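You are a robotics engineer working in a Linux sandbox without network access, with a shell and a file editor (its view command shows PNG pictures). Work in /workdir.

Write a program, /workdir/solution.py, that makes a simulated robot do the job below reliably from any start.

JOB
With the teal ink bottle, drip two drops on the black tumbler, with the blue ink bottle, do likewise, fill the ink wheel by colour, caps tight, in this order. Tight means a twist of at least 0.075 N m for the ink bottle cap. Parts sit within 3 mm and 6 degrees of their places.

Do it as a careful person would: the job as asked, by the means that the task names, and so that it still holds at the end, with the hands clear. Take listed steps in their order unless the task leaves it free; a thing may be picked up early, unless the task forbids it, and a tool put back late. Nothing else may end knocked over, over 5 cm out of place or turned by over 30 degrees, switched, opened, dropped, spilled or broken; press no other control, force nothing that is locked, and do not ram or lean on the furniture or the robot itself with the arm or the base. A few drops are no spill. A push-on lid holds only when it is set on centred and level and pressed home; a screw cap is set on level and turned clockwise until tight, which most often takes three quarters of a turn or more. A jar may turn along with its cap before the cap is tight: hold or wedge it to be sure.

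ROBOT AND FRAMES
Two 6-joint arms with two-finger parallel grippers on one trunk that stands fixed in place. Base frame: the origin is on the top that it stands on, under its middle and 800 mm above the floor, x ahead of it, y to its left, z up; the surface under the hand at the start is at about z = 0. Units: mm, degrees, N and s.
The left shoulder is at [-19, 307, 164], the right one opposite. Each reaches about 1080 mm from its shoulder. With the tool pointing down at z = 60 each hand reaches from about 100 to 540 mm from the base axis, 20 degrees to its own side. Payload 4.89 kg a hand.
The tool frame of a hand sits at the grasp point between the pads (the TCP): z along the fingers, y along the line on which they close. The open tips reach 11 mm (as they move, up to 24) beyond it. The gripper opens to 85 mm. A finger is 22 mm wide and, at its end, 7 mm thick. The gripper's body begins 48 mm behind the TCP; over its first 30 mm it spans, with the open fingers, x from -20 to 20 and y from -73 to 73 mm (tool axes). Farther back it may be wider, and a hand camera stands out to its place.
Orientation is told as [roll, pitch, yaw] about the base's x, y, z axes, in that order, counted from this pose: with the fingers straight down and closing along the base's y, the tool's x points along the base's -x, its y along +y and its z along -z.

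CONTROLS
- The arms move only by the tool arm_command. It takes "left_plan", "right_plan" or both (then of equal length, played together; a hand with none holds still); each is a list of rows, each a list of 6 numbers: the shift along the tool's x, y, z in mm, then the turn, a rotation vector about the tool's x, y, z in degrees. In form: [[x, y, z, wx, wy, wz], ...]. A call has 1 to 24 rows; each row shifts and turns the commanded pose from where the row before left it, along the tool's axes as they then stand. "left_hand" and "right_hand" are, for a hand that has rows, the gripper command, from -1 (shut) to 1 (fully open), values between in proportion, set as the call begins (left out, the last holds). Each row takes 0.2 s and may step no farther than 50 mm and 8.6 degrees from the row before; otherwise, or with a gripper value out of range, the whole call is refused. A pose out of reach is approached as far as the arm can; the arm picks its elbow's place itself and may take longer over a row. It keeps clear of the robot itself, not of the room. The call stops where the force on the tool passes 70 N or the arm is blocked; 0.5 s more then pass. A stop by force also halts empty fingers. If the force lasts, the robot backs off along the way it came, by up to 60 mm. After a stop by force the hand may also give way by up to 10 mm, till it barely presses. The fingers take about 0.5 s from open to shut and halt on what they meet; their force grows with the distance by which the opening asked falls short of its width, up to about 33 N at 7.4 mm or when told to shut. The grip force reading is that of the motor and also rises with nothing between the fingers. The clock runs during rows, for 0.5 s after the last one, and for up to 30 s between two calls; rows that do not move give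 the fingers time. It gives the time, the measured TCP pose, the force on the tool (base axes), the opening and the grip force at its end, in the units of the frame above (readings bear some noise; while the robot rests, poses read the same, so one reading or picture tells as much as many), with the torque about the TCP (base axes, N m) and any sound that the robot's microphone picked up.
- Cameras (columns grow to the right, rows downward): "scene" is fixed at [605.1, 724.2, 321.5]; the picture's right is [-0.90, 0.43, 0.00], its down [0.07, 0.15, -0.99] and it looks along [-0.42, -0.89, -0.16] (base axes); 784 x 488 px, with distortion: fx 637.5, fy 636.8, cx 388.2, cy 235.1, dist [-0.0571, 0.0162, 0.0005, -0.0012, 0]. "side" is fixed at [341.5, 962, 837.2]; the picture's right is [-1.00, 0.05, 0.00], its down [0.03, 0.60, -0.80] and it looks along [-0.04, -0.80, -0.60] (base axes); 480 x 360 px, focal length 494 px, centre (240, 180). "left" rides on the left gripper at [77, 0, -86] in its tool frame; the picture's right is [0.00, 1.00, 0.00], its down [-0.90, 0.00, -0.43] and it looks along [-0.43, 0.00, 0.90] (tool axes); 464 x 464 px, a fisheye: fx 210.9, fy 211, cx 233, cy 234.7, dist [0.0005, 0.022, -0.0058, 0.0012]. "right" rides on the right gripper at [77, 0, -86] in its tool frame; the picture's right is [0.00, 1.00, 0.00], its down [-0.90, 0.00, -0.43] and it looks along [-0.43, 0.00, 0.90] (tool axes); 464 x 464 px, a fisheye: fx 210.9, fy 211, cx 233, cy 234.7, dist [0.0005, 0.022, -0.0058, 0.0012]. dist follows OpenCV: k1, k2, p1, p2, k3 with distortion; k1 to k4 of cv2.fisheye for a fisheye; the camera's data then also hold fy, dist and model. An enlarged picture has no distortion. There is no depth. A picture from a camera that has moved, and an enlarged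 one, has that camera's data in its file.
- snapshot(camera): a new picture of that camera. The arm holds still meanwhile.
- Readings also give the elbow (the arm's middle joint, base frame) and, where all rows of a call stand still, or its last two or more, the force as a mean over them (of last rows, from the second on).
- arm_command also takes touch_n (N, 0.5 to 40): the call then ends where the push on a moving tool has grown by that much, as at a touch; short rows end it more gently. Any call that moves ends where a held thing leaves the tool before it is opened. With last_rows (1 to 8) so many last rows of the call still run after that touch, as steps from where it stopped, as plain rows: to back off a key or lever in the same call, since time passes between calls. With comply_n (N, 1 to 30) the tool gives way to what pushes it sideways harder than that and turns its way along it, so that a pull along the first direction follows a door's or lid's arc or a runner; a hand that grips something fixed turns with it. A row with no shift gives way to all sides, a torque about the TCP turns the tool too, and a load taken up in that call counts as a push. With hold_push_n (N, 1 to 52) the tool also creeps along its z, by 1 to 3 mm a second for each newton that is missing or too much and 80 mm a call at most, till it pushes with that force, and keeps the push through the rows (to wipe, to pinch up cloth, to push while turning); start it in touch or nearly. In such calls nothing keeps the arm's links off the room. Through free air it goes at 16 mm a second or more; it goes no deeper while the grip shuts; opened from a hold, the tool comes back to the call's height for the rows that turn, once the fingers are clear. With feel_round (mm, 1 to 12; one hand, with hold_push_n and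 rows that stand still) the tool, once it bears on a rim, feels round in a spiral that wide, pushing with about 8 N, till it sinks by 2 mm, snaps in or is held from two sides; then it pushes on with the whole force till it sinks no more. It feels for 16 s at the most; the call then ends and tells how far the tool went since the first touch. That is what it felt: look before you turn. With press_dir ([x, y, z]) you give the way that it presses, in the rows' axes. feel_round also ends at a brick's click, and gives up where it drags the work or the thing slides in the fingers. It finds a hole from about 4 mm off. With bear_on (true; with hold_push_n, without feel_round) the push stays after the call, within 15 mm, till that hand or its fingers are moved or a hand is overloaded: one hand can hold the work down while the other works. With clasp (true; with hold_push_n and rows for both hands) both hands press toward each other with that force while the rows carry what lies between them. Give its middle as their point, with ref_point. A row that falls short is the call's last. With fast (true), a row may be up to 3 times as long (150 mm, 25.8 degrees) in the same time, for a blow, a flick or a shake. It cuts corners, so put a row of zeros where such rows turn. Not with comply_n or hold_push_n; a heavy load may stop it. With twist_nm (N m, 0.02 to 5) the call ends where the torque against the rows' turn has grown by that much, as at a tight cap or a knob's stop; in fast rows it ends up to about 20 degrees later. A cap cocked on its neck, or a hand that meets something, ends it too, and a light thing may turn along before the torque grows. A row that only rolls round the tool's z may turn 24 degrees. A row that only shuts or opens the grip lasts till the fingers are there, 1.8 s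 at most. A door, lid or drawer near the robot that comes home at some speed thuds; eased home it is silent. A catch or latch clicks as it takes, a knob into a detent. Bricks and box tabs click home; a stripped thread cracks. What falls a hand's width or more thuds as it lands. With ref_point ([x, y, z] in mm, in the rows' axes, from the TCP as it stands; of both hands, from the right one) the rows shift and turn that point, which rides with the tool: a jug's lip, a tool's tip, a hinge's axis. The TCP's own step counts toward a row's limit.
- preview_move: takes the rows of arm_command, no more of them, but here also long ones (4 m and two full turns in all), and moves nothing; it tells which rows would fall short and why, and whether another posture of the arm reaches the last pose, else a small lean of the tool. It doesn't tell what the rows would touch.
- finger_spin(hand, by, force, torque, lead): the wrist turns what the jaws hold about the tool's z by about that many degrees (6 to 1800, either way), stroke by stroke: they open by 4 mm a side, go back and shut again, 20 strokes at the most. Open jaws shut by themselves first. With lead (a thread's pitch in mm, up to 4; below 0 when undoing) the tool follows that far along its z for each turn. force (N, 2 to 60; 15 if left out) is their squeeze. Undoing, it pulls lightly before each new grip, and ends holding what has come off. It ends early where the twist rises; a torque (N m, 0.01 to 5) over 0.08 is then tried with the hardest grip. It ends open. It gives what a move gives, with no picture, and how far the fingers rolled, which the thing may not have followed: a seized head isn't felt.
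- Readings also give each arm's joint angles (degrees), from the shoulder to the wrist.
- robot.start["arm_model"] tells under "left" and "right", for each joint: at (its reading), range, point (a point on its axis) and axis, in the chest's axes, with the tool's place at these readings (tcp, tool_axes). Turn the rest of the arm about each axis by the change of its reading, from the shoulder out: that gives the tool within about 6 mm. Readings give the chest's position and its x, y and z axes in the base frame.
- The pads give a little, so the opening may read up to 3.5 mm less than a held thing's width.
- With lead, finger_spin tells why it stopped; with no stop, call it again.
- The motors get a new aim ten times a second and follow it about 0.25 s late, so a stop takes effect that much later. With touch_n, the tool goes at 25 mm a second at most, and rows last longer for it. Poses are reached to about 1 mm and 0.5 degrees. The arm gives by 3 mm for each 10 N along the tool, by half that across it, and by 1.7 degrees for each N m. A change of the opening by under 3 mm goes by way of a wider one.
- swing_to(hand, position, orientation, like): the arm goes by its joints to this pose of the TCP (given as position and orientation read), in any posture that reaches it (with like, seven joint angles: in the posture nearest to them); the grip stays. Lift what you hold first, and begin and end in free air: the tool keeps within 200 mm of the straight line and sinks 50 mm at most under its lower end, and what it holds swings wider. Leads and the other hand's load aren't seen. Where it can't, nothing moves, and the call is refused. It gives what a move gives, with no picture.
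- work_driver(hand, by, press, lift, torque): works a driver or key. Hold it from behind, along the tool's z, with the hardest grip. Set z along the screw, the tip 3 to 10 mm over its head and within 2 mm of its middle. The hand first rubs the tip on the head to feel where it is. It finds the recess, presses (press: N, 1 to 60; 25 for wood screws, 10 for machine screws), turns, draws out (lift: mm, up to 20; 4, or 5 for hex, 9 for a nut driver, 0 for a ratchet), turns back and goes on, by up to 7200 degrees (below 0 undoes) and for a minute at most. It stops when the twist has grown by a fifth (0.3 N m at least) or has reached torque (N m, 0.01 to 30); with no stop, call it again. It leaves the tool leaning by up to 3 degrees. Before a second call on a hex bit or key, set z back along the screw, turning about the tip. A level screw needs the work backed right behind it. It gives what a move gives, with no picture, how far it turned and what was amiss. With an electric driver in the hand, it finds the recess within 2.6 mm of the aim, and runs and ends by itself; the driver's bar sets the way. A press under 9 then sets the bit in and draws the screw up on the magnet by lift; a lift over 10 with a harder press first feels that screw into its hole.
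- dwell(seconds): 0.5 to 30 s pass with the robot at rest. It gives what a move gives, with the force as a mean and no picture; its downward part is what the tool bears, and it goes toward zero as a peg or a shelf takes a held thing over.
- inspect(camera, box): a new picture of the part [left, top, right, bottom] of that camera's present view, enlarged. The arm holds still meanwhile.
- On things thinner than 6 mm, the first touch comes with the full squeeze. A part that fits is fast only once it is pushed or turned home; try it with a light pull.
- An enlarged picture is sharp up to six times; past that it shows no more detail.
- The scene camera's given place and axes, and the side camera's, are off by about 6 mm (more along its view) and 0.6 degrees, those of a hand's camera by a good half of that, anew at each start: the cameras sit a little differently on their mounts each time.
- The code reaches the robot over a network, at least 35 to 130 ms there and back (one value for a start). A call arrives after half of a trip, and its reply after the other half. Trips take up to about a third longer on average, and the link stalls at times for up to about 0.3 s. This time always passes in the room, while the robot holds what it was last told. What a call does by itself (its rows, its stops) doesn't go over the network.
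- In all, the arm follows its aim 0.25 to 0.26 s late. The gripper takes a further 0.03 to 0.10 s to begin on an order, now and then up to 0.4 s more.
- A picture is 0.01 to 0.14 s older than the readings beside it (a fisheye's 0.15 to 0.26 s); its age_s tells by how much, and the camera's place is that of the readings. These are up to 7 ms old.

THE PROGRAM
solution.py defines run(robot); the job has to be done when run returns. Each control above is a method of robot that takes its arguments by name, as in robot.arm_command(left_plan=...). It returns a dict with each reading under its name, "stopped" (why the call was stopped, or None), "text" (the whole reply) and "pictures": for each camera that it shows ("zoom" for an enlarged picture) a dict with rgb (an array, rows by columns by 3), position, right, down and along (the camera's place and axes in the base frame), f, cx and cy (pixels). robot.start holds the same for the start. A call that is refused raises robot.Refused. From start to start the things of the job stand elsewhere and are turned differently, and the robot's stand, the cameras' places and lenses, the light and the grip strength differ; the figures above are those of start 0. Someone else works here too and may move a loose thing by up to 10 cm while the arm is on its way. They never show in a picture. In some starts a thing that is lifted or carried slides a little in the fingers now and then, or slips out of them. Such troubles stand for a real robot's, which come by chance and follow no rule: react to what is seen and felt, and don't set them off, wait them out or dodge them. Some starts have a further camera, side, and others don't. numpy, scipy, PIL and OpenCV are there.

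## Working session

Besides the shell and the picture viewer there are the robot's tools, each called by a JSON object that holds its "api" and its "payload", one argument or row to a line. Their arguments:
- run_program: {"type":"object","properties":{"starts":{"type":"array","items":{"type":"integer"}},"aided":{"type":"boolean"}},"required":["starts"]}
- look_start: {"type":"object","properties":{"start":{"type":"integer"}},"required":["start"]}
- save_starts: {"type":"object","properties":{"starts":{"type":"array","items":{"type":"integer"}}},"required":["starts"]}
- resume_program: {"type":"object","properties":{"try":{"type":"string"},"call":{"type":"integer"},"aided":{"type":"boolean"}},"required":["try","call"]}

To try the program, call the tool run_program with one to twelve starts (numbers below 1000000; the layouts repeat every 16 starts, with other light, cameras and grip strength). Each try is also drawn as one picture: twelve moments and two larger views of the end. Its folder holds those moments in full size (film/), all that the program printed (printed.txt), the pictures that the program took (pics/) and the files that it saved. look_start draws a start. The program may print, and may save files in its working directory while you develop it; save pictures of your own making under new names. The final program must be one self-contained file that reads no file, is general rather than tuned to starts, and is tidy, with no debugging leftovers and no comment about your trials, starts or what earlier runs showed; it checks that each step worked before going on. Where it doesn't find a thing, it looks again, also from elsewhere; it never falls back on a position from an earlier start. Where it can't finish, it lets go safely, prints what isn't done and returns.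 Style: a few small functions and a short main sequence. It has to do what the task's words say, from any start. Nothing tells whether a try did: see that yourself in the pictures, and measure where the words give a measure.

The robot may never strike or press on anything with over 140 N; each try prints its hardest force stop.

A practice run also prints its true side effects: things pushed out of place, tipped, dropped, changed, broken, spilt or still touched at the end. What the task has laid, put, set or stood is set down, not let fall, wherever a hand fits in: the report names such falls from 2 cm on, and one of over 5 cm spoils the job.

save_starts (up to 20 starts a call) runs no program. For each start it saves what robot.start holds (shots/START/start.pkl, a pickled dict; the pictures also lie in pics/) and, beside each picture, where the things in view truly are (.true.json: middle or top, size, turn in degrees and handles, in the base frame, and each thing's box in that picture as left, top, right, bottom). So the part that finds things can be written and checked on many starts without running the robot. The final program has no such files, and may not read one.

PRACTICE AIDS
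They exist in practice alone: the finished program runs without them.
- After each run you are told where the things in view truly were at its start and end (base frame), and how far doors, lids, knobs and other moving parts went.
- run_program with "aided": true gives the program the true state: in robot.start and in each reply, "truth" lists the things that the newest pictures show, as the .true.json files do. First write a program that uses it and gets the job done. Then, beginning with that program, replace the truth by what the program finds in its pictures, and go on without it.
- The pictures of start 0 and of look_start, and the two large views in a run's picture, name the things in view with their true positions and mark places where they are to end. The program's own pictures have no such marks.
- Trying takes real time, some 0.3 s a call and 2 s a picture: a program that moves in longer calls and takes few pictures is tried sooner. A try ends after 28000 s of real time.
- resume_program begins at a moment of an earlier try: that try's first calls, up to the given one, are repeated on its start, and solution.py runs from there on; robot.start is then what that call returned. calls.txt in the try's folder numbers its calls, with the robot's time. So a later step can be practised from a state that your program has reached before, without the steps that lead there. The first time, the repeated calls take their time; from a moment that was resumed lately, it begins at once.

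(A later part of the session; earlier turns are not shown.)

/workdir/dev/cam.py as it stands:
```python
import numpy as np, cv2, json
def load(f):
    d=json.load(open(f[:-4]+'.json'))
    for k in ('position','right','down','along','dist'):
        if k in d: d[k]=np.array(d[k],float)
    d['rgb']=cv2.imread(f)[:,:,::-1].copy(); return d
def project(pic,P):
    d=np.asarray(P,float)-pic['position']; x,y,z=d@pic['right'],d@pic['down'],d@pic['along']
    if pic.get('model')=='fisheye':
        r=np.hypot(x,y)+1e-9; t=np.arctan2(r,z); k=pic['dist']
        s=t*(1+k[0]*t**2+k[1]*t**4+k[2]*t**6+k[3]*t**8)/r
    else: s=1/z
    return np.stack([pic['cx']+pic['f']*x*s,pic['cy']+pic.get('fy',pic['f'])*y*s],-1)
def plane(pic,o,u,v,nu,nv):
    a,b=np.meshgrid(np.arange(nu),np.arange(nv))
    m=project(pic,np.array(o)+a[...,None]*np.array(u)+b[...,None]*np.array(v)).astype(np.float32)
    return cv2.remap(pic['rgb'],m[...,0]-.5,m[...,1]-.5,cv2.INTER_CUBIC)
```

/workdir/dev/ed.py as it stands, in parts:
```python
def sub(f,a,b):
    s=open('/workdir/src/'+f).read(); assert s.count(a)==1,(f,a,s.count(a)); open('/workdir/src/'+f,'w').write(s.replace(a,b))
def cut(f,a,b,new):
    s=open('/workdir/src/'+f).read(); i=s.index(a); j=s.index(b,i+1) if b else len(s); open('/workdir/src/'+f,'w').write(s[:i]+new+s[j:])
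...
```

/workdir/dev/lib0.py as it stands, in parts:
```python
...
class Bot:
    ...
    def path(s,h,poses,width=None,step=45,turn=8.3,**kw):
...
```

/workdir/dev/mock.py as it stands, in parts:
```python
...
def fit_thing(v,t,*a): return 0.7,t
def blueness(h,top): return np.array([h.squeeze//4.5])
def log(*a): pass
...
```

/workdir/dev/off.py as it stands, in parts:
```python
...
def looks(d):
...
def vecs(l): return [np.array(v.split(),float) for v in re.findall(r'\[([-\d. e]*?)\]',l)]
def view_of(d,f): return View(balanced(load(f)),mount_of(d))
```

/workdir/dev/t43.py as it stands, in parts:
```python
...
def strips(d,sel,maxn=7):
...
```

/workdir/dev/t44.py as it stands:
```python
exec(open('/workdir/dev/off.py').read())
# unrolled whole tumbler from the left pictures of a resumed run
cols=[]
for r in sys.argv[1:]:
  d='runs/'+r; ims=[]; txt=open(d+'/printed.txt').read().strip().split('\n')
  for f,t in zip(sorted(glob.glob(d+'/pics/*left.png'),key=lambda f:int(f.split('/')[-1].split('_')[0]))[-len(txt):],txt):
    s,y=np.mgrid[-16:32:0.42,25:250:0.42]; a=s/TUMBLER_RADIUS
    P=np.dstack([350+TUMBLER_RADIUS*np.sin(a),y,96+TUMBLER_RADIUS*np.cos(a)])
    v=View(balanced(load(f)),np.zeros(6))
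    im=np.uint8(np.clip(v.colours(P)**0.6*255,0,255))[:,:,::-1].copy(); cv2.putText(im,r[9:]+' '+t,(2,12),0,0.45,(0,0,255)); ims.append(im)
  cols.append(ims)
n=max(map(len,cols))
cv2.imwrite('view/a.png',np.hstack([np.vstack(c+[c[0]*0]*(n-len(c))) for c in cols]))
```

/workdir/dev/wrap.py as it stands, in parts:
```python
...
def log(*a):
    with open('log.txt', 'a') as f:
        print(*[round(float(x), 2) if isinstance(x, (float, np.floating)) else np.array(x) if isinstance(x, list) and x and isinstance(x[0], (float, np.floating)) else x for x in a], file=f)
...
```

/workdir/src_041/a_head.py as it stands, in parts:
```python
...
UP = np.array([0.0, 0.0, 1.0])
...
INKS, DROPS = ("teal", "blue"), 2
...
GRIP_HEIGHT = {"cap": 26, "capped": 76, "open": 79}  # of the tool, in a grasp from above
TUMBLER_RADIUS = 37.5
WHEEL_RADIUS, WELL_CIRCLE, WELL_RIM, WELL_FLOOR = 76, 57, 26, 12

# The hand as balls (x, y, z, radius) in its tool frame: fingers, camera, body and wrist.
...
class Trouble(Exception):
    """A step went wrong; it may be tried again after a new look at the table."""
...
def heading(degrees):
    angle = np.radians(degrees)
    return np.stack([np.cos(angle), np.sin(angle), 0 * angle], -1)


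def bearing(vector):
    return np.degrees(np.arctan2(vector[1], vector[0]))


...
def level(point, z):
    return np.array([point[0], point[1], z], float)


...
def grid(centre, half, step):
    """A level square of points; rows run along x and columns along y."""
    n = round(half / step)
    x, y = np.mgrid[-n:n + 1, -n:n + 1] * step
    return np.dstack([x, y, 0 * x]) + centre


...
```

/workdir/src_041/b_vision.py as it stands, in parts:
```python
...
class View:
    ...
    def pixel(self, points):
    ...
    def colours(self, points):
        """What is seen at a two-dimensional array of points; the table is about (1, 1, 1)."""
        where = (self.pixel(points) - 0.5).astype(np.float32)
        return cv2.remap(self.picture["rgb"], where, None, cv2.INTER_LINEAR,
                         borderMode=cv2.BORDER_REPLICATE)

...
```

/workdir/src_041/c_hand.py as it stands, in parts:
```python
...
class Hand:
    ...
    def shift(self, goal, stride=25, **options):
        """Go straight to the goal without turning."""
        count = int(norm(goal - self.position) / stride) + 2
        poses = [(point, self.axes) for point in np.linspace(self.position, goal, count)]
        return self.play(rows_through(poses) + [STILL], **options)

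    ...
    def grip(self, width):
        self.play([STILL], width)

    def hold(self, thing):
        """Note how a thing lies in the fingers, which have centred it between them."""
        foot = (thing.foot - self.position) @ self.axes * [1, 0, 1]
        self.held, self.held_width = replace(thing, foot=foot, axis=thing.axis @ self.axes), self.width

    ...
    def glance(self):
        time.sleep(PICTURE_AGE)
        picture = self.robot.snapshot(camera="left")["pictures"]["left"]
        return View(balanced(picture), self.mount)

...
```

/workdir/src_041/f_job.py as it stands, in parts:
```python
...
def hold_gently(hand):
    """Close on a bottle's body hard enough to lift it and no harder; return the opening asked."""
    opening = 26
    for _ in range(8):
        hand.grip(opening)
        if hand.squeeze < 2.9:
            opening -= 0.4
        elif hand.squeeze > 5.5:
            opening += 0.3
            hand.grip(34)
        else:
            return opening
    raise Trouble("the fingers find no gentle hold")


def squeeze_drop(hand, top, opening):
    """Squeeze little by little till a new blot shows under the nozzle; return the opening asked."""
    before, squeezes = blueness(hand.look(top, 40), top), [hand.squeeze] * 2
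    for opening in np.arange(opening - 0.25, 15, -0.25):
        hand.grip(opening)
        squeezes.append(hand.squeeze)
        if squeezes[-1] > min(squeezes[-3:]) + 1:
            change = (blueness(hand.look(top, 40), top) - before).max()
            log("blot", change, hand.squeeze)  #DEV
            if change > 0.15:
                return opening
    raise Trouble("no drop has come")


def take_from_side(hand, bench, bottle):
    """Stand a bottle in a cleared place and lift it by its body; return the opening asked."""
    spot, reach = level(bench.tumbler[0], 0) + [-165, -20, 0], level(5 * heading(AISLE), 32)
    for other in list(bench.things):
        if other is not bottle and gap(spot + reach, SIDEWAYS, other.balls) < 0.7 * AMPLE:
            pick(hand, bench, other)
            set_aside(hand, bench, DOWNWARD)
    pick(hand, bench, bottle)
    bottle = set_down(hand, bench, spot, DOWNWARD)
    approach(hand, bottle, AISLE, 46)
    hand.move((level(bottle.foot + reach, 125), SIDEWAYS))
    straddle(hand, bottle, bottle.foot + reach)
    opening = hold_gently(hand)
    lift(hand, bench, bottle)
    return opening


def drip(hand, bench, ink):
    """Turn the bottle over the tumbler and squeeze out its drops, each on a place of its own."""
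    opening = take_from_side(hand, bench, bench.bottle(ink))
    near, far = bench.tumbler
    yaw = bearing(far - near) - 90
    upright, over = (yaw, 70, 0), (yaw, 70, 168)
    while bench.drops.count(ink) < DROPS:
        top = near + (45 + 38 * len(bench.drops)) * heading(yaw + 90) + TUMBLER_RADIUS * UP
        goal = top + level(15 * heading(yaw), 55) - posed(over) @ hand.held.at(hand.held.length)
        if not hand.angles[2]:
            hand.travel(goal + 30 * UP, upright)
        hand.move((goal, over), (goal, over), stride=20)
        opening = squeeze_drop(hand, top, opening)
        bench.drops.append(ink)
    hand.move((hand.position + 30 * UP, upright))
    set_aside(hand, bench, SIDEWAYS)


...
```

{"api": "resume_program", "payload": {
  "try": "041_start65",
  "call": 66
}}

```text
start 65: the program ran to its end; ended at 165 s after 38 calls; force stops 0; side effects: ink teal is still touched; picture: runs/048_start65/film.png
truly, at the start (base frame, mm): teal ink bottle middle [226.0, -184.0, 43.0], turned -64.0 degrees; black tumbler middle [350.0, 135.0, 96.0], turned 0.0 degrees; blue ink bottle middle [212.0, -242.0, 43.0], turned -76.0 degrees; red ink bottle middle [305.0, -138.0, 43.0], turned 169.0 degrees; orange ink bottle middle [290.0, -211.0, 43.0], turned -80.0 degrees; yellow ink bottle middle [347.0, -312.0, 43.0], turned -107.0 degrees; green ink bottle middle [419.0, -337.0, 43.0], turned -70.0 degrees; purple ink bottle middle [237.0, -315.0, 43.0], turned -82.0 degrees; pink ink bottle middle [163.0, -322.0, 43.0], turned -93.0 degrees; white ink bottle middle [192.0, -119.0, 43.0], turned -79.0 degrees; ink bottle cap middle [174.0, -164.0, 17.0], turned -83.0 degrees; ink bottle cap middle [166.0, -212.0, 17.0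], turned -96.0 degrees; lid middle [535.0, -180.0, 83.0], turned -65.0 degrees; dial middle [550.0, -120.0, 48.0], turned to 0.0 degrees (shut 0.0, open 355.0); ink bottle cap middle [347.0, -312.0, 73.0], turned -107.0 degrees; ink bottle cap middle [299.0, -397.0, 73.0], turned -106.0 degrees
truly, at the end (base frame, mm): teal ink bottle middle [335.0, 161.0, 222.0], turned 128.0 degrees; black tumbler middle [350.0, 134.0, 96.0], turned 0.0 degrees; blue ink bottle middle [212.0, -242.0, 43.0], turned -76.0 degrees; red ink bottle middle [305.0, -138.0, 43.0], turned 169.0 degrees; orange ink bottle middle [290.0, -211.0, 43.0], turned -80.0 degrees; yellow ink bottle middle [347.0, -312.0, 43.0], turned -107.0 degrees; green ink bottle middle [419.0, -337.0, 43.0], turned -70.0 degrees; purple ink bottle middle [237.0, -315.0, 43.0], turned -82.0 degrees; pink ink bottle middle [163.0, -322.0, 43.0], turned -93.0 degrees; white ink bottle middle [192.0, -119.0, 43.0], turned -79.0 degrees; ink bottle cap middle [174.0, -164.0, 17.0], turned -83.0 degrees; ink bottle cap middle [166.0, -212.0, 17.0], turned -96.0 degrees; turner arm middle [350.0, 245.0, 96.0], turned 0.0 degrees; parchment sheet middle [365.0, 89.0, 1.0], its own corners [[202.0, 272.0, 0.0], [224.0, -112.0, 5.0], [529.0, -94.0, 5.0], [506.0, 290.0, 0.0]], 100% lying open; drive socket middle [350.0, 403.0, 96.0], turned to 2612.6 degrees (shut 0.0, open 360.0); cup turner middle [349.0, 333.0, 69.0], turned -90.0 degrees
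truly, parts that move: dial turns from 0 (shut) to 355 (open) degrees: 0 at the start, 0 to 0 on the way, 0 at the end; drive socket turns from 0 (shut) to 360 (open) degrees: 2359.6 at the start, 2359.6 to 2612.6 on the way, 2612.6 at the end
hold 27.5 10.1
open 24.00 F 9.6 -> 12.3
open 23.50 F 12.3 -> 15.7
open 22.50 F 15.7 -> 20.1
open 21.50 F 20.1 -> 24.8
```

```bash
cd /workdir && python3 dev/t44.py 048_start65; python3 - <<'E'
import cv2,glob,numpy as np
a=cv2.imread('/workdir/view/a.png')
fs=sorted(glob.glob('/workdir/runs/048_start65/pics/*left.png'))
b=cv2.resize(cv2.imread(fs[-5]),(len(a),len(a)))
cv2.imwrite('/workdir/view/a.png',np.hstack([a,b]))
E
```

```text
(no output)
```

View /workdir/view/a.png

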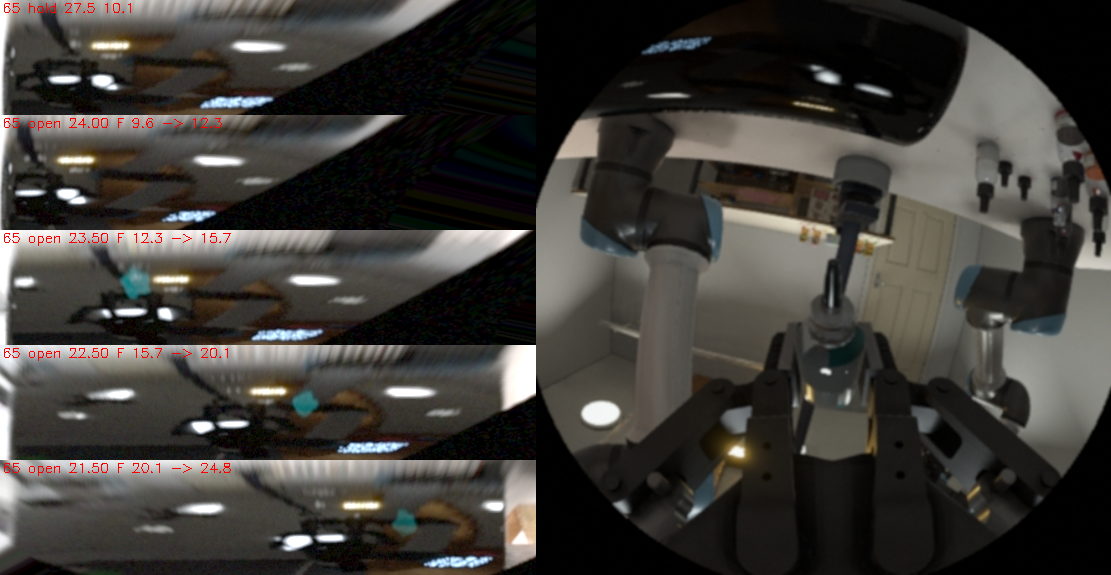

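```bash
cd /workdir && cat > dev/t42.py <<'E'
import re,glob,numpy as np
R=[]
for d in sorted(glob.glob('runs/03[0-9]_*')+glob.glob('runs/041_*')):
    try: L=open(d+'/log.txt').readlines()
    except Exception: continue
    gmax=max([float(x) for l in L for x in re.findall(r' g (\S+)',l)] or [0])
    seq=[];out=[];hold=[];H=[]
    for l in L:
        m=re.search(r'plan=(\d+) (?:hand=(\S+) )?t (\S+) \[.*?\] \[\s*(\S+)\s+(\S+).*? w (\S+) g (\S+)',l)
        if re.search('plan=1[78] touch_n=5',l): hold=[];seq=[]
        if m:
            g=float(m[7])
            if m[2] and float(m[5])<-60:
                if not seq: H.append((np.mean(hold[-4:]),ho)); seq=[(26,H[-1][0])]
                seq.append((float(m[2]),g))
            elif not seq:
                hold.append(g)
                if m[2]: ho=float(m[6])-float(m[2])
        if l.startswith('blot') and float(l.split()[1])>0.15 and seq:
            hi=seq[-1][1]; lo=[g for _,g in seq if g<hi-1.3]; lo=np.mean(lo[-2:]) if lo else np.nan
            out.append((lo,hi))
    for k in range(0,len(out)-1,2):
        (a,b),(c,e)=out[k:k+2]; R.append((*H[k//2],gmax,a,b,c,e,d[5:]))
for r in sorted(R):
    if r[2]<33: print('hold %.1f short %.1f gmax %.0f  T1 %.1f-%.1f  T2 %.1f-%.1f %s'%r)
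E
python3 dev/t42.py
```

```text
hold 2.8 short 1.6 gmax 24  T1 6.6-8.2  T2 10.9-13.4 032_start49
hold 2.8 short 1.7 gmax 23  T1 2.8-4.3  T2 10.4-12.6 039_start67
hold 2.8 short 2.0 gmax 28  T1 5.0-7.6  T2 10.4-13.6 031_start44
hold 2.9 short 1.6 gmax 22  T1 5.8-8.3  T2 10.8-13.1 032_start67
hold 2.9 short 2.0 gmax 20  T1 8.0-9.9  T2 11.7-14.9 039_start63
hold 2.9 short 2.4 gmax 20  T1 7.3-9.7  T2 11.8-16.0 041_start92
hold 2.9 short 1.3 gmax 26  T1 7.7-9.3  T2 9.4-12.0 032_start45
hold 3.0 short 1.4 gmax 29  T1 5.0-7.6  T2 10.6-14.0 032_start58
hold 3.1 short 1.9 gmax 23  T1 6.7-8.7  T2 10.8-12.5 039_start67
hold 3.2 short 1.9 gmax 22  T1 6.1-7.6  T2 10.7-12.9 032_start67
hold 3.3 short 1.4 gmax 29  T1 7.5-10.7  T2 10.4-13.4 031_start58
hold 3.3 short 1.7 gmax 20  T1 7.8-9.7  T2 11.7-15.3 041_start92
hold 3.3 short 1.6 gmax 29  T1 7.5-10.8  T2 10.8-13.6 032_start58
hold 3.3 short 1.8 gmax 22  T1 6.5-8.1  T2 10.4-12.4 035_start67
hold 3.4 short 1.5 gmax 28  T1 7.8-10.1  T2 10.6-13.7 039_start50
hold 3.4 short 1.8 gmax 26  T1 6.8-10.0  T2 11.9-14.9 031_start45
hold 3.4 short 2.2 gmax 26  T1 7.3-9.2  T2 12.4-14.8 032_start45
hold 3.4 short 1.7 gmax 28  T1 6.8-10.0  T2 10.1-13.3 031_start44
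hold 3.4 short 2.1 gmax 28  T1 7.3-11.2  T2 10.6-13.4 035_start50
hold 3.5 short 1.4 gmax 30  T1 8.3-10.6  T2 11.1-14.0 041_start79
hold 3.5 short 1.5 gmax 26  T1 7.2-9.6  T2 12.1-14.9 031_start59
hold 3.5 short 1.6 gmax 26  T1 6.7-9.6  T2 11.9-14.9 039_start45
hold 3.5 short 1.6 gmax 22  T1 6.2-8.5  T2 10.9-12.7 035_start67
hold 3.5 short 1.5 gmax 24  T1 7.1-9.4  T2 11.3-13.8 031_start60
hold 3.5 short 1.6 gmax 28  T1 7.3-10.9  T2 10.4-13.1 035_start50
hold 3.5 short 2.0 gmax 26  T1 7.5-9.6  T2 12.2-14.7 031_start59
hold 3.5 short 1.8 gmax 28  T1 7.8-10.7  T2 10.6-13.9 039_start50
hold 3.6 short 1.5 gmax 31  T1 8.1-11.1  T2 11.7-14.9 032_start52
hold 3.6 short 1.0 gmax 32  T1 3.7-8.4  T2 11.7-15.5 039_start57
hold 3.6 short 1.9 gmax 25  T1 6.8-8.6  T2 11.3-14.0 031_start47
hold 3.6 short 2.3 gmax 24  T1 6.2-8.3  T2 11.0-12.7 032_start49
hold 3.6 short 1.6 gmax 23  T1 6.1-8.6  T2 10.8-13.5 031_start49
hold 3.7 short 1.4 gmax 29  T1 7.5-10.8  T2 11.1-14.0 031_start58
hold 3.7 short 1.9 gmax 26  T1 6.5-9.0  T2 11.9-14.8 031_start51
hold 3.7 short 1.9 gmax 31  T1 7.7-10.9  T2 11.2-14.5 035_start54
hold 3.8 short 1.3 gmax 31  T1 8.0-11.6  T2 11.3-14.3 035_start54
hold 3.8 short 2.0 gmax 26  T1 7.1-9.3  T2 12.1-14.7 031_start48
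hold 3.8 short 2.1 gmax 30  T1 7.7-10.9  T2 11.5-14.0 041_start79
hold 3.8 short 1.7 gmax 25  T1 6.9-9.1  T2 11.6-14.1 031_start47
hold 4.0 short 1.5 gmax 31  T1 8.3-11.5  T2 11.5-14.3 032_start52
hold 4.1 short 2.1 gmax 32  T1 8.4-11.9  T2 12.3-15.6 039_start57
hold 4.3 short 1.8 gmax 26  T1 7.3-9.7  T2 12.2-14.7 039_start45
hold 4.4 short 2.2 gmax 24  T1 6.7-8.8  T2 11.2-14.0 031_start60
hold 4.4 short 1.9 gmax 26  T1 6.4-9.9  T2 12.1-14.9 031_start48
hold 4.5 short 2.3 gmax 26  T1 7.2-9.5  T2 12.1-14.4 031_start45
hold 4.6 short 1.8 gmax 25  T1 6.7-9.6  T2 12.1-14.6 035_start45
hold 4.6 short 1.9 gmax 31  T1 8.4-11.4  T2 11.4-14.2 032_start55
hold 4.7 short 2.0 gmax 26  T1 7.0-9.5  T2 12.1-14.6 031_start51
hold 4.9 short 2.2 gmax 23  T1 8.9-10.9  T2 13.1-17.7 031_start49
hold 5.3 short 2.1 gmax 31  T1 8.3-10.9  T2 11.6-14.2 032_start55
```

```bash
cd /workdir && cat > dev/t45.py <<'E'
exec(open('/workdir/dev/off.py').read())
def tint(view, top, ink):
    points = grid(0, 66, 0.5)[120:-88, 86:]
    points[..., 2] = np.sqrt(TUMBLER_RADIUS ** 2 - points[..., 0] ** 2) - TUMBLER_RADIUS
    red, green, blue = np.moveaxis(cv2.GaussianBlur(view.colours(top + points), (0, 0), 2), 2, 0)
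    px=view.pixel(top+points); ok=((px>0)&(px<464)).all(2)&(((top+points-view.eye)@view.axes)[...,2]>0)
    t = ((2*green - red - blue) if ink == 'teal' else (blue - 2*green + red)) / (red + green + blue + 0.15)
    t2 = ((green - red) if ink == 'teal' else (blue - green)) / (red + green + blue + 0.15)
    return [np.where(ok,x - np.median(x, 1, keepdims=True),0) for x in (t,t2)], view.colours(top+points)
R={}
for d in sorted(glob.glob('runs/03[1259]_*')+glob.glob('runs/041_*')):
    try: near,far=vecs([l for l in open(d+'/log.txt') if l.startswith('tumbler')][0])
    except IndexError: continue
    yaw=bearing(far-near)-90; n=0; L=looks(d)
    for i,(c,f,nxt,T,pose) in enumerate(L):
        if not (nxt.startswith('blot') or (i+1<len(L) and L[i+1][2].startswith('blot'))) or n>3: continue
        top=near+(45+38*n)*heading(yaw+90)+TUMBLER_RADIUS*UP; ink=INKS[n//2]
        b=nxt.startswith('blot') and float(nxt.split()[1])>0.15
        (t,t2),im=tint(view_of(d,f),top,ink)
        R.setdefault((ink,b),[]).append((t.max(),t2.max(),(t2.max(0)>t2.max()/2).sum()/2,d[5:]+'#%d'%c,im)); n+=b
ims=[]
for k,v in R.items():
    print(k,len(v),*[np.percentile([x[j] for x in v],[0,5,50,95,100]).round(2) for j in range(3)])
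    w=sorted(v,key=lambda x:x[1]*(1 if k[1] else -1))[:4]
    ims.append(np.hstack([cv2.putText(cv2.resize(np.uint8(np.clip(x[4]**0.6*255,0,255))[:,:,::-1],None,fx=2,fy=2),'%s %.2f'%(x[3],x[1]),(2,12),0,0.45,(0,0,255)) for x in w]))
cv2.imwrite('view/a.png',np.vstack(ims))
E
python3 dev/t45.py
```

```text
('teal', False) 216 [0.03 0.05 0.05 0.07 0.08] [0.04 0.05 0.06 0.07 0.08] [ 8.   10.88 32.75 45.12 49.5 ]
('teal', True) 88 [0.17 0.19 0.28 0.34 0.36] [0.19 0.22 0.32 0.36 0.38] [ 5.   9.  10.5 11.5 12. ]
('blue', False) 205 [0.02 0.03 0.04 0.06 0.09] [0.04 0.04 0.06 0.07 0.1 ] [19.5 29.5 40.5 50.5 57. ]
('blue', True) 82 [0.12 0.14 0.18 0.21 0.23] [0.16 0.19 0.3  0.35 0.36] [ 7.5  8.5 10.  11.5 12.5]
```

View /workdir/view/a.png

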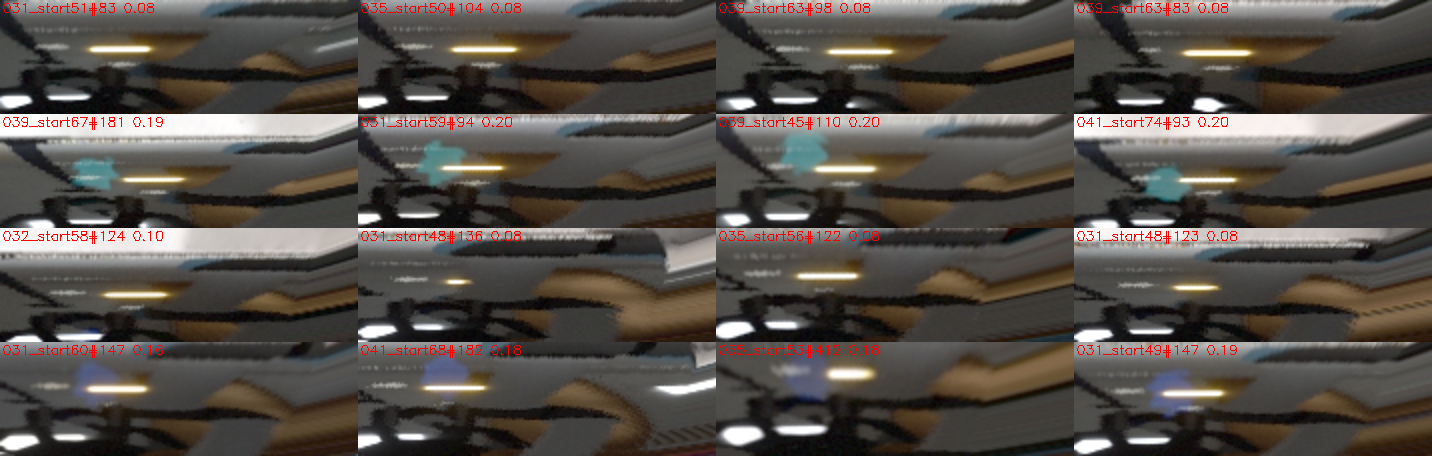

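```bash
cd /workdir && cat > dev/t46.py <<'E'
exec(open('/workdir/dev/off.py').read())
import pickle,os
if not os.path.exists('/tmp/strips.pkl'):
  def strip(view, top):
    points = grid(0, 66, 0.5)[120:-88, 86:]
    points[..., 2] = np.sqrt(TUMBLER_RADIUS ** 2 - points[..., 0] ** 2) - TUMBLER_RADIUS
    return view.colours(top+points)
  R=[]
  for d in sorted(glob.glob('runs/03[1259]_*')+glob.glob('runs/041_*')):
    try: near,far=vecs([l for l in open(d+'/log.txt') if l.startswith('tumbler')][0])
    except IndexError: continue
    yaw=bearing(far-near)-90; n=0; L=looks(d)
    for i,(c,f,nxt,T,pose) in enumerate(L):
        if not (nxt.startswith('blot') or (i+1<len(L) and L[i+1][2].startswith('blot'))) or n>3: continue
        top=near+(45+38*n)*heading(yaw+90)+TUMBLER_RADIUS*UP; ink=INKS[n//2]
        b=nxt.startswith('blot') and float(nxt.split()[1])>0.15
        R.append((ink,b,d[5:]+'#%d'%c,strip(view_of(d,f),top))); n+=b
  pickle.dump(R,open('/tmp/strips.pkl','wb'))
R=pickle.load(open('/tmp/strips.pkl','rb'))
def meas(im,gam,eps,blur,med):
    c=cv2.GaussianBlur(np.clip(im,0,None)**gam,(0,0),blur)
    t=c@[-1,2,-1]/(c.sum(2)+eps)
    return t-np.median(t,1,keepdims=True) if med else t
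for gam in (1,1.5,2.2):
  for eps in (0.15,0.5,1.5):
    for blur in (2,4):
      for med in (0,1):
        o=[]
        for ink,s in (('teal',1),('blue',-1)):
            v=[(b,(s*meas(im,gam,eps,blur,med)).max()) for i,b,n,im in R if i==ink]
            lo=max(x for b,x in v if not b); hi=min(x for b,x in v if b); o+=[lo,hi,hi/lo]
        print(gam,eps,blur,med,np.round(o,3).tolist())
E
python3 dev/t46.py
```

```text
1 0.15 2 0 [0.078, 0.179, 2.293, 0.238, 0.123, 0.517]
1 0.15 2 1 [0.075, 0.169, 2.239, 0.219, 0.124, 0.569]
1 0.15 4 0 [0.063, 0.101, 1.597, 0.158, 0.087, 0.552]
1 0.15 4 1 [0.06, 0.102, 1.707, 0.147, 0.088, 0.601]
1 0.5 2 0 [0.061, 0.117, 1.928, 0.114, 0.071, 0.626]
1 0.5 2 1 [0.059, 0.118, 1.995, 0.106, 0.071, 0.677]
1 0.5 4 0 [0.048, 0.063, 1.295, 0.074, 0.058, 0.78]
1 0.5 4 1 [0.046, 0.063, 1.369, 0.069, 0.059, 0.853]
1 1.5 2 0 [0.041, 0.058, 1.413, 0.046, 0.035, 0.762]
1 1.5 2 1 [0.039, 0.058, 1.484, 0.043, 0.036, 0.838]
1 1.5 4 0 [0.03, 0.032, 1.041, 0.03, 0.03, 0.998]
1 1.5 4 1 [0.03, 0.032, 1.078, 0.028, 0.031, 1.107]
1.5 0.15 2 0 [0.083, 0.176, 2.11, 0.143, 0.126, 0.88]
1.5 0.15 2 1 [0.084, 0.176, 2.083, 0.135, 0.122, 0.903]
1.5 0.15 4 0 [0.07, 0.075, 1.075, 0.098, 0.105, 1.073]
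1.5 0.15 4 1 [0.071, 0.076, 1.079, 0.094, 0.098, 1.05]
1.5 0.5 2 0 [0.07, 0.097, 1.382, 0.058, 0.067, 1.165]
1.5 0.5 2 1 [0.07, 0.097, 1.384, 0.064, 0.066, 1.02]
1.5 0.5 4 0 [0.057, 0.041, 0.731, 0.035, 0.055, 1.564]
1.5 0.5 4 1 [0.057, 0.042, 0.734, 0.034, 0.05, 1.494]
1.5 1.5 2 0 [0.051, 0.044, 0.859, 0.026, 0.03, 1.156]
1.5 1.5 2 1 [0.051, 0.044, 0.861, 0.029, 0.029, 0.985]
1.5 1.5 4 0 [0.037, 0.025, 0.683, 0.014, 0.022, 1.602]
1.5 1.5 4 1 [0.036, 0.024, 0.65, 0.015, 0.02, 1.377]
2.2 0.15 2 0 [0.117, 0.1, 0.853, 0.099, 0.099, 0.995]
2.2 0.15 2 1 [0.117, 0.1, 0.856, 0.11, 0.094, 0.855]
2.2 0.15 4 0 [0.102, 0.061, 0.594, 0.072, 0.073, 1.005]
2.2 0.15 4 1 [0.101, 0.055, 0.538, 0.074, 0.058, 0.774]
2.2 0.5 2 0 [0.1, 0.061, 0.611, 0.05, 0.038, 0.764]
2.2 0.5 2 1 [0.1, 0.06, 0.597, 0.053, 0.035, 0.659]
2.2 0.5 4 0 [0.084, 0.041, 0.483, 0.031, 0.028, 0.922]
2.2 0.5 4 1 [0.084, 0.041, 0.488, 0.031, 0.022, 0.71]
2.2 1.5 2 0 [0.077, 0.026, 0.332, 0.025, 0.014, 0.582]
2.2 1.5 2 1 [0.077, 0.025, 0.325, 0.027, 0.013, 0.5]
2.2 1.5 4 0 [0.057, 0.016, 0.284, 0.019, 0.01, 0.532]
2.2 1.5 4 1 [0.057, 0.016, 0.277, 0.019, 0.008, 0.422]
```

```bash
cd /workdir && cat dev/ed.py && python3 - <<'E'
exec(open('dev/ed.py').read())
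s=open(B).read(); i=s.index('def blueness(')
open(B,'w').write(s[:i]+'''def tint(view, top, ink):
    """How much of the ink's colour the tumbler has, on a strip along a glide that ends at top."""
    x, y = np.mgrid[-10:27:0.5, -GLIDE - 12:14:0.5]
    points = top + np.dstack([x, y, np.sqrt(TUMBLER_RADIUS ** 2 - x ** 2) - TUMBLER_RADIUS])
    red, green, blue = cv2.split(cv2.GaussianBlur(view.colours(points), (0, 0), 2))
    lacking = red if ink == "teal" else green
    return (blue - lacking) / (blue + lacking + 0.1)


def new_blots(before, after):
    """Whether none, one or two blots have appeared on the strip, told by their span."""
    fresh = (after - ndimage.maximum_filter(before, 5)).max(0) > 0.15
    columns = np.flatnonzero(ndimage.binary_opening(fresh, iterations=3))
    log("blot", (after - ndimage.maximum_filter(before, 5)).max(), len(columns) / 2, np.ptp(columns) / 2 if len(columns) else 0)  #DEV
    return 1 + int(np.ptp(columns) > 38) if len(columns) else 0
''')
sub(A,'''TUMBLER_RADIUS = 37.5
''','''TUMBLER_RADIUS = 37.5
GLIDE = 42  # the nozzle goes so far during a squeeze, so that two drops cannot land as one
''')
cut(F,'def squeeze_drop(','def take_from_side(','''def squeeze_drops(hand, ink, top, opening):
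    """Squeeze little by little till new blots show; return their number and the opening asked."""
    end, before = hand.position, tint(hand.glance(), top, ink)
    for opening in np.arange(opening - 0.3, 15, -0.3):
        hand.shift(end - GLIDE * heading(hand.angles[0] + 90))
        hand.shift(end, stride=GLIDE / 2.5, width=opening)
        count = new_blots(before, tint(hand.glance(), top, ink))
        if count:
            return count, opening
    raise Trouble("no drop has come")


''')
sub(F,'''        hand.grip(opening)
        if hand.squeeze < 2.9:''','''        with suppress(Trouble):  # fingers that bounce are reported as losing their hold
            hand.grip(opening)
        if hand.squeeze < 2.9:''')
sub(F,'''        top = near + (45 + 38 * len(bench.drops)) * heading(yaw + 90) + TUMBLER_RADIUS * UP
        goal = top + level(15 * heading(yaw), 55)''','''        place = 2 * bench.drops.count(ink) + INKS.index(ink)
        top = near + (68 + GLIDE * place) * heading(yaw + 90) + TUMBLER_RADIUS * UP
        goal = top + level(17 * heading(yaw), 55)''')
sub(F,'''        opening = squeeze_drop(hand, top, opening)
        bench.drops.append(ink)
''','''        count, opening = squeeze_drops(hand, ink, top, opening)
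        bench.drops += [ink] * count
''')
E
sed -n '/^def hold_gently/,/^def seat/p' src/f_job.py; cat dev/mock.py | head -60
```

```text
def sub(f,a,b):
    s=open('/workdir/src/'+f).read(); assert s.count(a)==1,(f,a,s.count(a)); open('/workdir/src/'+f,'w').write(s.replace(a,b))
def cut(f,a,b,new):
    s=open('/workdir/src/'+f).read(); i=s.index(a); j=s.index(b,i+1) if b else len(s); open('/workdir/src/'+f,'w').write(s[:i]+new+s[j:])
A,B,C,D,E,F='a_head.py b_vision.py c_hand.py d_bench.py e_handling.py f_job.py'.split()
def hold_gently(hand):
    """Close on a bottle's body hard enough to lift it and no harder; return the opening asked."""
    opening = 26
    for _ in range(8):
        hand.grip(opening)
        if hand.squeeze < 2.9:
            opening -= 0.4
        elif hand.squeeze > 5.5:
            opening += 0.3
            hand.grip(34)
        else:
            return opening
    raise Trouble("the fingers find no gentle hold")


def squeeze_drop(hand, top, opening):
    """Squeeze little by little till a new blot shows under the nozzle; return the opening asked."""
    before, squeezes = blueness(hand.look(top, 40), top), [hand.squeeze] * 2
    for opening in np.arange(opening - 0.25, 15, -0.25):
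        hand.grip(opening)
        squeezes.append(hand.squeeze)
        if squeezes[-1] > min(squeezes[-3:]) + 1:
            change = (blueness(hand.look(top, 40), top) - before).max()
            log("blot", change, hand.squeeze)  #DEV
            if change > 0.15:
                return opening
    raise Trouble("no drop has come")


def take_from_side(hand, bench, bottle):
    """Stand a bottle in a cleared place and lift it by its body; return the opening asked."""
    spot, reach = level(bench.tumbler[0], 0) + [-165, -20, 0], level(5 * heading(AISLE), 32)
    for other in list(bench.things):
        if other is not bottle and gap(spot + reach, SIDEWAYS, other.balls) < 0.7 * AMPLE:
            pick(hand, bench, other)
            set_aside(hand, bench, DOWNWARD)
    pick(hand, bench, bottle)
    bottle = set_down(hand, bench, spot, DOWNWARD)
    approach(hand, bottle, AISLE, 46)
    hand.move((level(bottle.foot + reach, 125), SIDEWAYS))
    straddle(hand, bottle, bottle.foot + reach)
    opening = hold_gently(hand)
    lift(hand, bench, bottle)
    return opening


def drip(hand, bench, ink):
    """Turn the bottle over the tumbler and squeeze out its drops, each on a place of its own."""
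    opening = take_from_side(hand, bench, bench.bottle(ink))
    near, far = bench.tumbler
    yaw = bearing(far - near) - 90
    upright, over = (yaw, 70, 0), (yaw, 70, 168)
    while bench.drops.count(ink) < DROPS:
        top = near + (45 + 38 * len(bench.drops)) * heading(yaw + 90) + TUMBLER_RADIUS * UP
        goal = top + level(15 * heading(yaw), 55) - posed(over) @ hand.held.at(hand.held.length)
        if not hand.angles[2]:
            hand.travel(goal + 30 * UP, upright)
        hand.move((goal, over), (goal, over), stride=20)
        opening = squeeze_drop(hand, top, opening)
        bench.drops.append(ink)
    hand.move((hand.position + 30 * UP, upright))
    set_aside(hand, bench, SIDEWAYS)


def seat(hand, bench, colour):
# kinematic dry run to catch plain code errors
exec(open('/workdir/dev/off.py').read())
import pickle,types
time.sleep=lambda s:0
start=pickle.load(open('/workdir/shots/12/start.pkl','rb'))
class R:
    class Refused(Exception): pass
    def __init__(s): s.start=start; s.p=np.array(start['left_position'],float); s.a=tool_axes(start['left_orientation']); s.w=85; s.t=0; s.n=0
    def dwell(s,seconds): return start
    def preview_move(s,left_plan): return dict(text="ok")
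    def arm_command(s,left_plan=(),right_plan=(),left_hand=None,**o):
        stop=None; s.n+=1
        if left_hand is not None: s.w=(left_hand+1)*42.5
        for i,r in enumerate(left_plan):
            assert norm(r[:3])<=50 and (norm(r[3:])<=8.6 or not any(r[:5])),r
            if FAIL and np.random.rand()<FAIL: stop='force'; break
            s.p=s.p+s.a@r[:3]; s.a=s.a@Rotation.from_rotvec(r[3:],degrees=True).as_matrix()
        s.t+=0.2*len(left_plan or right_plan)+0.6
        if 'touch_n' in o and s.w<30: stop='asked'; s.p[2]+=6
        if 'twist_nm' in o: stop='asked'
        ori=(Rotation.from_matrix(s.a)*Rotation.from_euler('Y',180,degrees=True).inv()).as_euler('xyz',degrees=True)
        return dict(left_position=s.p,left_orientation=ori,left_width=max(s.w,15),left_grip_force=4+max(26-s.w,0)*3,stopped=stop)
def survey(hand,bench,offset):
    bench.wheel=np.array([416,-200,20.]); bench.wells=np.arange(9); bench.tumbler=[np.array([350,20,96.]),np.array([350,250,96.])]
    bench.things=[Thing('open' if c in INKS else 'capped',np.array([200+60*(i%2),-100-30*i,0.]),UP,c) for i,c in enumerate(COLOURS) if c not in bench.seated]+[Thing('cap',np.array([150,-150-50*i,0.]),UP) for i in (0,1)]
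    bench.things[-1].axis=heading(40); bench.things[0].foot[:2]=(180,-400)
def locate_wheel(hand,bench): hover(hand,bench.wheel,hand.angles[0])
Hand.look=lambda s,p,h:s
def fit_thing(v,t,*a): return 0.7,t
def blueness(h,top): return np.array([h.squeeze//4.5])
def log(*a): pass
Spy=lambda r:r
for FAIL in (0,0.001,0.002,0.002,0.004,0.004):
    r=R(); run(r); print(r.t,r.n)Traceback (most recent call last):
  File "<stdin>", line 2, in <module>
FileNotFoundError: [Errno 2] No such file or directory: 'b_vision.py'
```

```bash
cd /workdir && ls && cat dev/ed.py && wc -l src/* && cat src/a_head.py
```

```text
dev
pics
runs
shots
solution.py
src
src_032
src_041
src_v1
start0
view
def sub(f,a,b):
    s=open('/workdir/src/'+f).read(); assert s.count(a)==1,(f,a,s.count(a)); open('/workdir/src/'+f,'w').write(s.replace(a,b))
def cut(f,a,b,new):
    s=open('/workdir/src/'+f).read(); i=s.index(a); j=s.index(b,i+1) if b else len(s); open('/workdir/src/'+f,'w').write(s[:i]+new+s[j:])
A,B,C,D,E,F='a_head.py b_vision.py c_hand.py d_bench.py e_handling.py f_job.py'.split()
  181 src/a_head.py
  270 src/b_vision.py
  152 src/c_hand.py
  143 src/d_bench.py
  123 src/e_handling.py
  185 src/f_job.py
 1054 total
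"""Drip teal and blue ink on the tumbler, fill the ink wheel by colour and screw the caps tight.

The left arm does the work and its hand camera does the looking; the right arm is folded away.
Units are mm, degrees, N and s, in the base frame.
"""
import time
from contextlib import suppress
from dataclasses import dataclass, replace
from functools import partial

import cv2
import numpy as np
from numpy.linalg import norm
from scipy import ndimage
from scipy.optimize import least_squares, linear_sum_assignment
from scipy.spatial.transform import Rotation

UP = np.array([0.0, 0.0, 1.0])
STILL = [0.0] * 6

HUES = dict(gold=37, red=358, orange=19, yellow=47, green=120, teal=180, blue=226, purple=266,
            pink=333)
SHADES = [*HUES, "white"]
COLOURS = SHADES[1:]  # gold has no well
INKS, DROPS = ("teal", "blue"), 2
ATTEMPTS = 10
ATTEMPTS = 4  #DEV

# Things are stacks of cones: (height, radius, height, radius, grey level).
CAP_SEAT, COLLAR = 56, 13.5
CAP = [(0, 10.6, COLLAR, 10.6, 95), (COLLAR, 6.4, 33.7, 4.9, 55), (34, 3.9, 34, 3.9, 95)]
BODY = [(0, 14.2, 43, 14.2, 230), (43, 14.2, 54, 9, 230), (2, 13.5, 26, 13.5, 170),
        (26, 13.5, 26, 13.5, 120)]
SHAPES = {
    "cap": CAP,
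    "capped": BODY + [(a + CAP_SEAT, ra, b + CAP_SEAT, rb, grey) for a, ra, b, rb, grey in CAP],
    "open": BODY + [(54, 8.5, 65, 7.3, 250), (68, 2.8, 78, 2.6, 60), (78, 2.6, 86, 1.6, 60)],
}
# The shares of its outline that show a thing to be there, from afar and from near, by its posture.
SPOTTED = {"cap": (0.58, 0.48, 0.5), "capped": (0.46, 0.36), "open": (0.4, 0.32)}
FOUND = {"cap": (0.42, 0.32, 0.48), "capped": (0.32, 0.24), "open": (0.32, 0.27)}
LYING, UPRIGHT, UPTURNED = 0, 1, -1
GRIP_HEIGHT = {"cap": 26, "capped": 76, "open": 79}  # of the tool, in a grasp from above
TUMBLER_RADIUS = 37.5
WHEEL_RADIUS, WELL_CIRCLE, WELL_RIM, WELL_FLOOR = 76, 57, 26, 12

# The hand as balls (x, y, z, radius) in its tool frame: fingers, camera, body and wrist.
HAND = np.array([(0, side * y, z, radius) for side in (-1, 1)
                 for y, z, radius in ((20, 8, 11), (30, -20, 16), (40, -45, 18), (45, -70, 20))]
                + [(0, 0, 0, 18), (77, 0, -86, 28), (0, 0, -110, 42), (0, 0, -175, 45),
                   (0, 0, -242, 60)])
TRUNK = [(-20, 0, 1000, 40), (35, 0, 75, 50)]
CAMERA_OFFSET, FINGERTIPS = 77, 24
AMPLE = 10  # as a gap between the hand and other things
PICTURE_AGE = 0.3  # for so long a picture may still show the arm on its way
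AISLE = -20  # the yaw at which a low hand fits between the tumbler and the wheel
DOWNWARD, SIDEWAYS = (AISLE, 0, 0), (AISLE, 70, 0)
CARRY = 190  # at this height of the tool a held bottle clears the others
REACH = 885  # of the left wrist from the arm's base, seen from above
YAWS = np.arange(-200, 91, 10)  # what the left wrist allows all over the table
STATIONS = [((300, 120, 260), 0), ((260, -110, 230), 0), ((260, -330, 230), 30),
            ((370, -320, 230), -180), ((370, -100, 230), -180), ((370, 120, 260), -180)]


class Trouble(Exception):
    """A step went wrong; it may be tried again after a new look at the table."""


@dataclass(eq=False)
class Thing:
    """A bottle or a loose cap: the middle of its underside and the direction of its axis."""
    shape: str
    foot: np.ndarray
    axis: np.ndarray
    colour: str = None
    shades: np.ndarray = None  # how well each of SHADES suits it

    @property
    def radius(self):
        return SHAPES[self.shape][0][1]

    @property
    def length(self):
        return SHAPES[self.shape][-1][2]

    @property
    def posture(self):
        return round(self.axis[2])

    @property
    def stands(self):
        return self.posture != LYING

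    @property
    def middle(self):
        return self.at(self.length / 2)

    @property
    def balls(self):
        return np.array([[*self.at(height), radius] for part in SHAPES[self.shape]
                         for height, radius in (part[:2], part[2:4])])

    def at(self, height):
        return self.foot + height * self.axis

    def overlaps(self, other):
        return apart(self.balls[:, None], other.balls).min() < 20


def resting(shape, point, axis=UP):
    """A thing on the table, with its middle above the point."""
    thing = Thing(shape, point, axis)
    height = thing.length / 2 if thing.stands else thing.radius
    return replace(thing, foot=level(point, height) - axis * thing.length / 2)


def shape_of(colour):
    return "open" if colour in INKS else "capped"


# ---------------------------------------------------------------- geometry

def heading(degrees):
    angle = np.radians(degrees)
    return np.stack([np.cos(angle), np.sin(angle), 0 * angle], -1)


def bearing(vector):
    return np.degrees(np.arctan2(vector[1], vector[0]))


def wrap(degrees):
    return (degrees + 180) % 360 - 180


def level(point, z):
    return np.array([point[0], point[1], z], float)


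def apart(a, b):
    """Distance seen from above."""
    return norm(np.subtract(a, b)[..., :2], axis=-1)


def tool_axes(orientation, roll=0):
    """The tool's axes as columns, for an orientation as read and a further roll about its z."""
    turn = Rotation.from_euler("xyz", orientation, degrees=True)
    return (turn * Rotation.from_euler("YZ", [180, roll], degrees=True)).as_matrix()


def posed(angles):
    yaw, tilt, roll = angles
    return tool_axes([0, tilt, yaw], roll)


def gap(position, angles, balls):
    """The least gap between the hand and balls (x, y, z, radius) that it comes down by."""
    parts = position + HAND[:, :3] @ posed(angles).T
    above = np.clip(parts[:, 2:] - balls[:, 2], 0, None)
    return (np.hypot(apart(parts[:, None], balls[:, :3]), above) - HAND[:, 3:] - balls[:, 3]).min()


def grid(centre, half, step):
    """A level square of points; rows run along x and columns along y."""
    n = round(half / step)
    x, y = np.mgrid[-n:n + 1, -n:n + 1] * step
    return np.dstack([x, y, 0 * x]) + centre


def spiral(index):
    """Points that cover more and more of the plane round the origin, about 1.8 apart."""
    return np.sqrt(index) * heading(137.5 * index)


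def rows_through(poses):
    """The rows of arm_command that lead through a list of (position, axes)."""
    return [[*map(float, a.T @ (q - p)),
             *map(float, Rotation.from_matrix(a.T @ b).as_rotvec(degrees=True))]
            for (p, a), (q, b) in zip(poses, poses[1:])]
```

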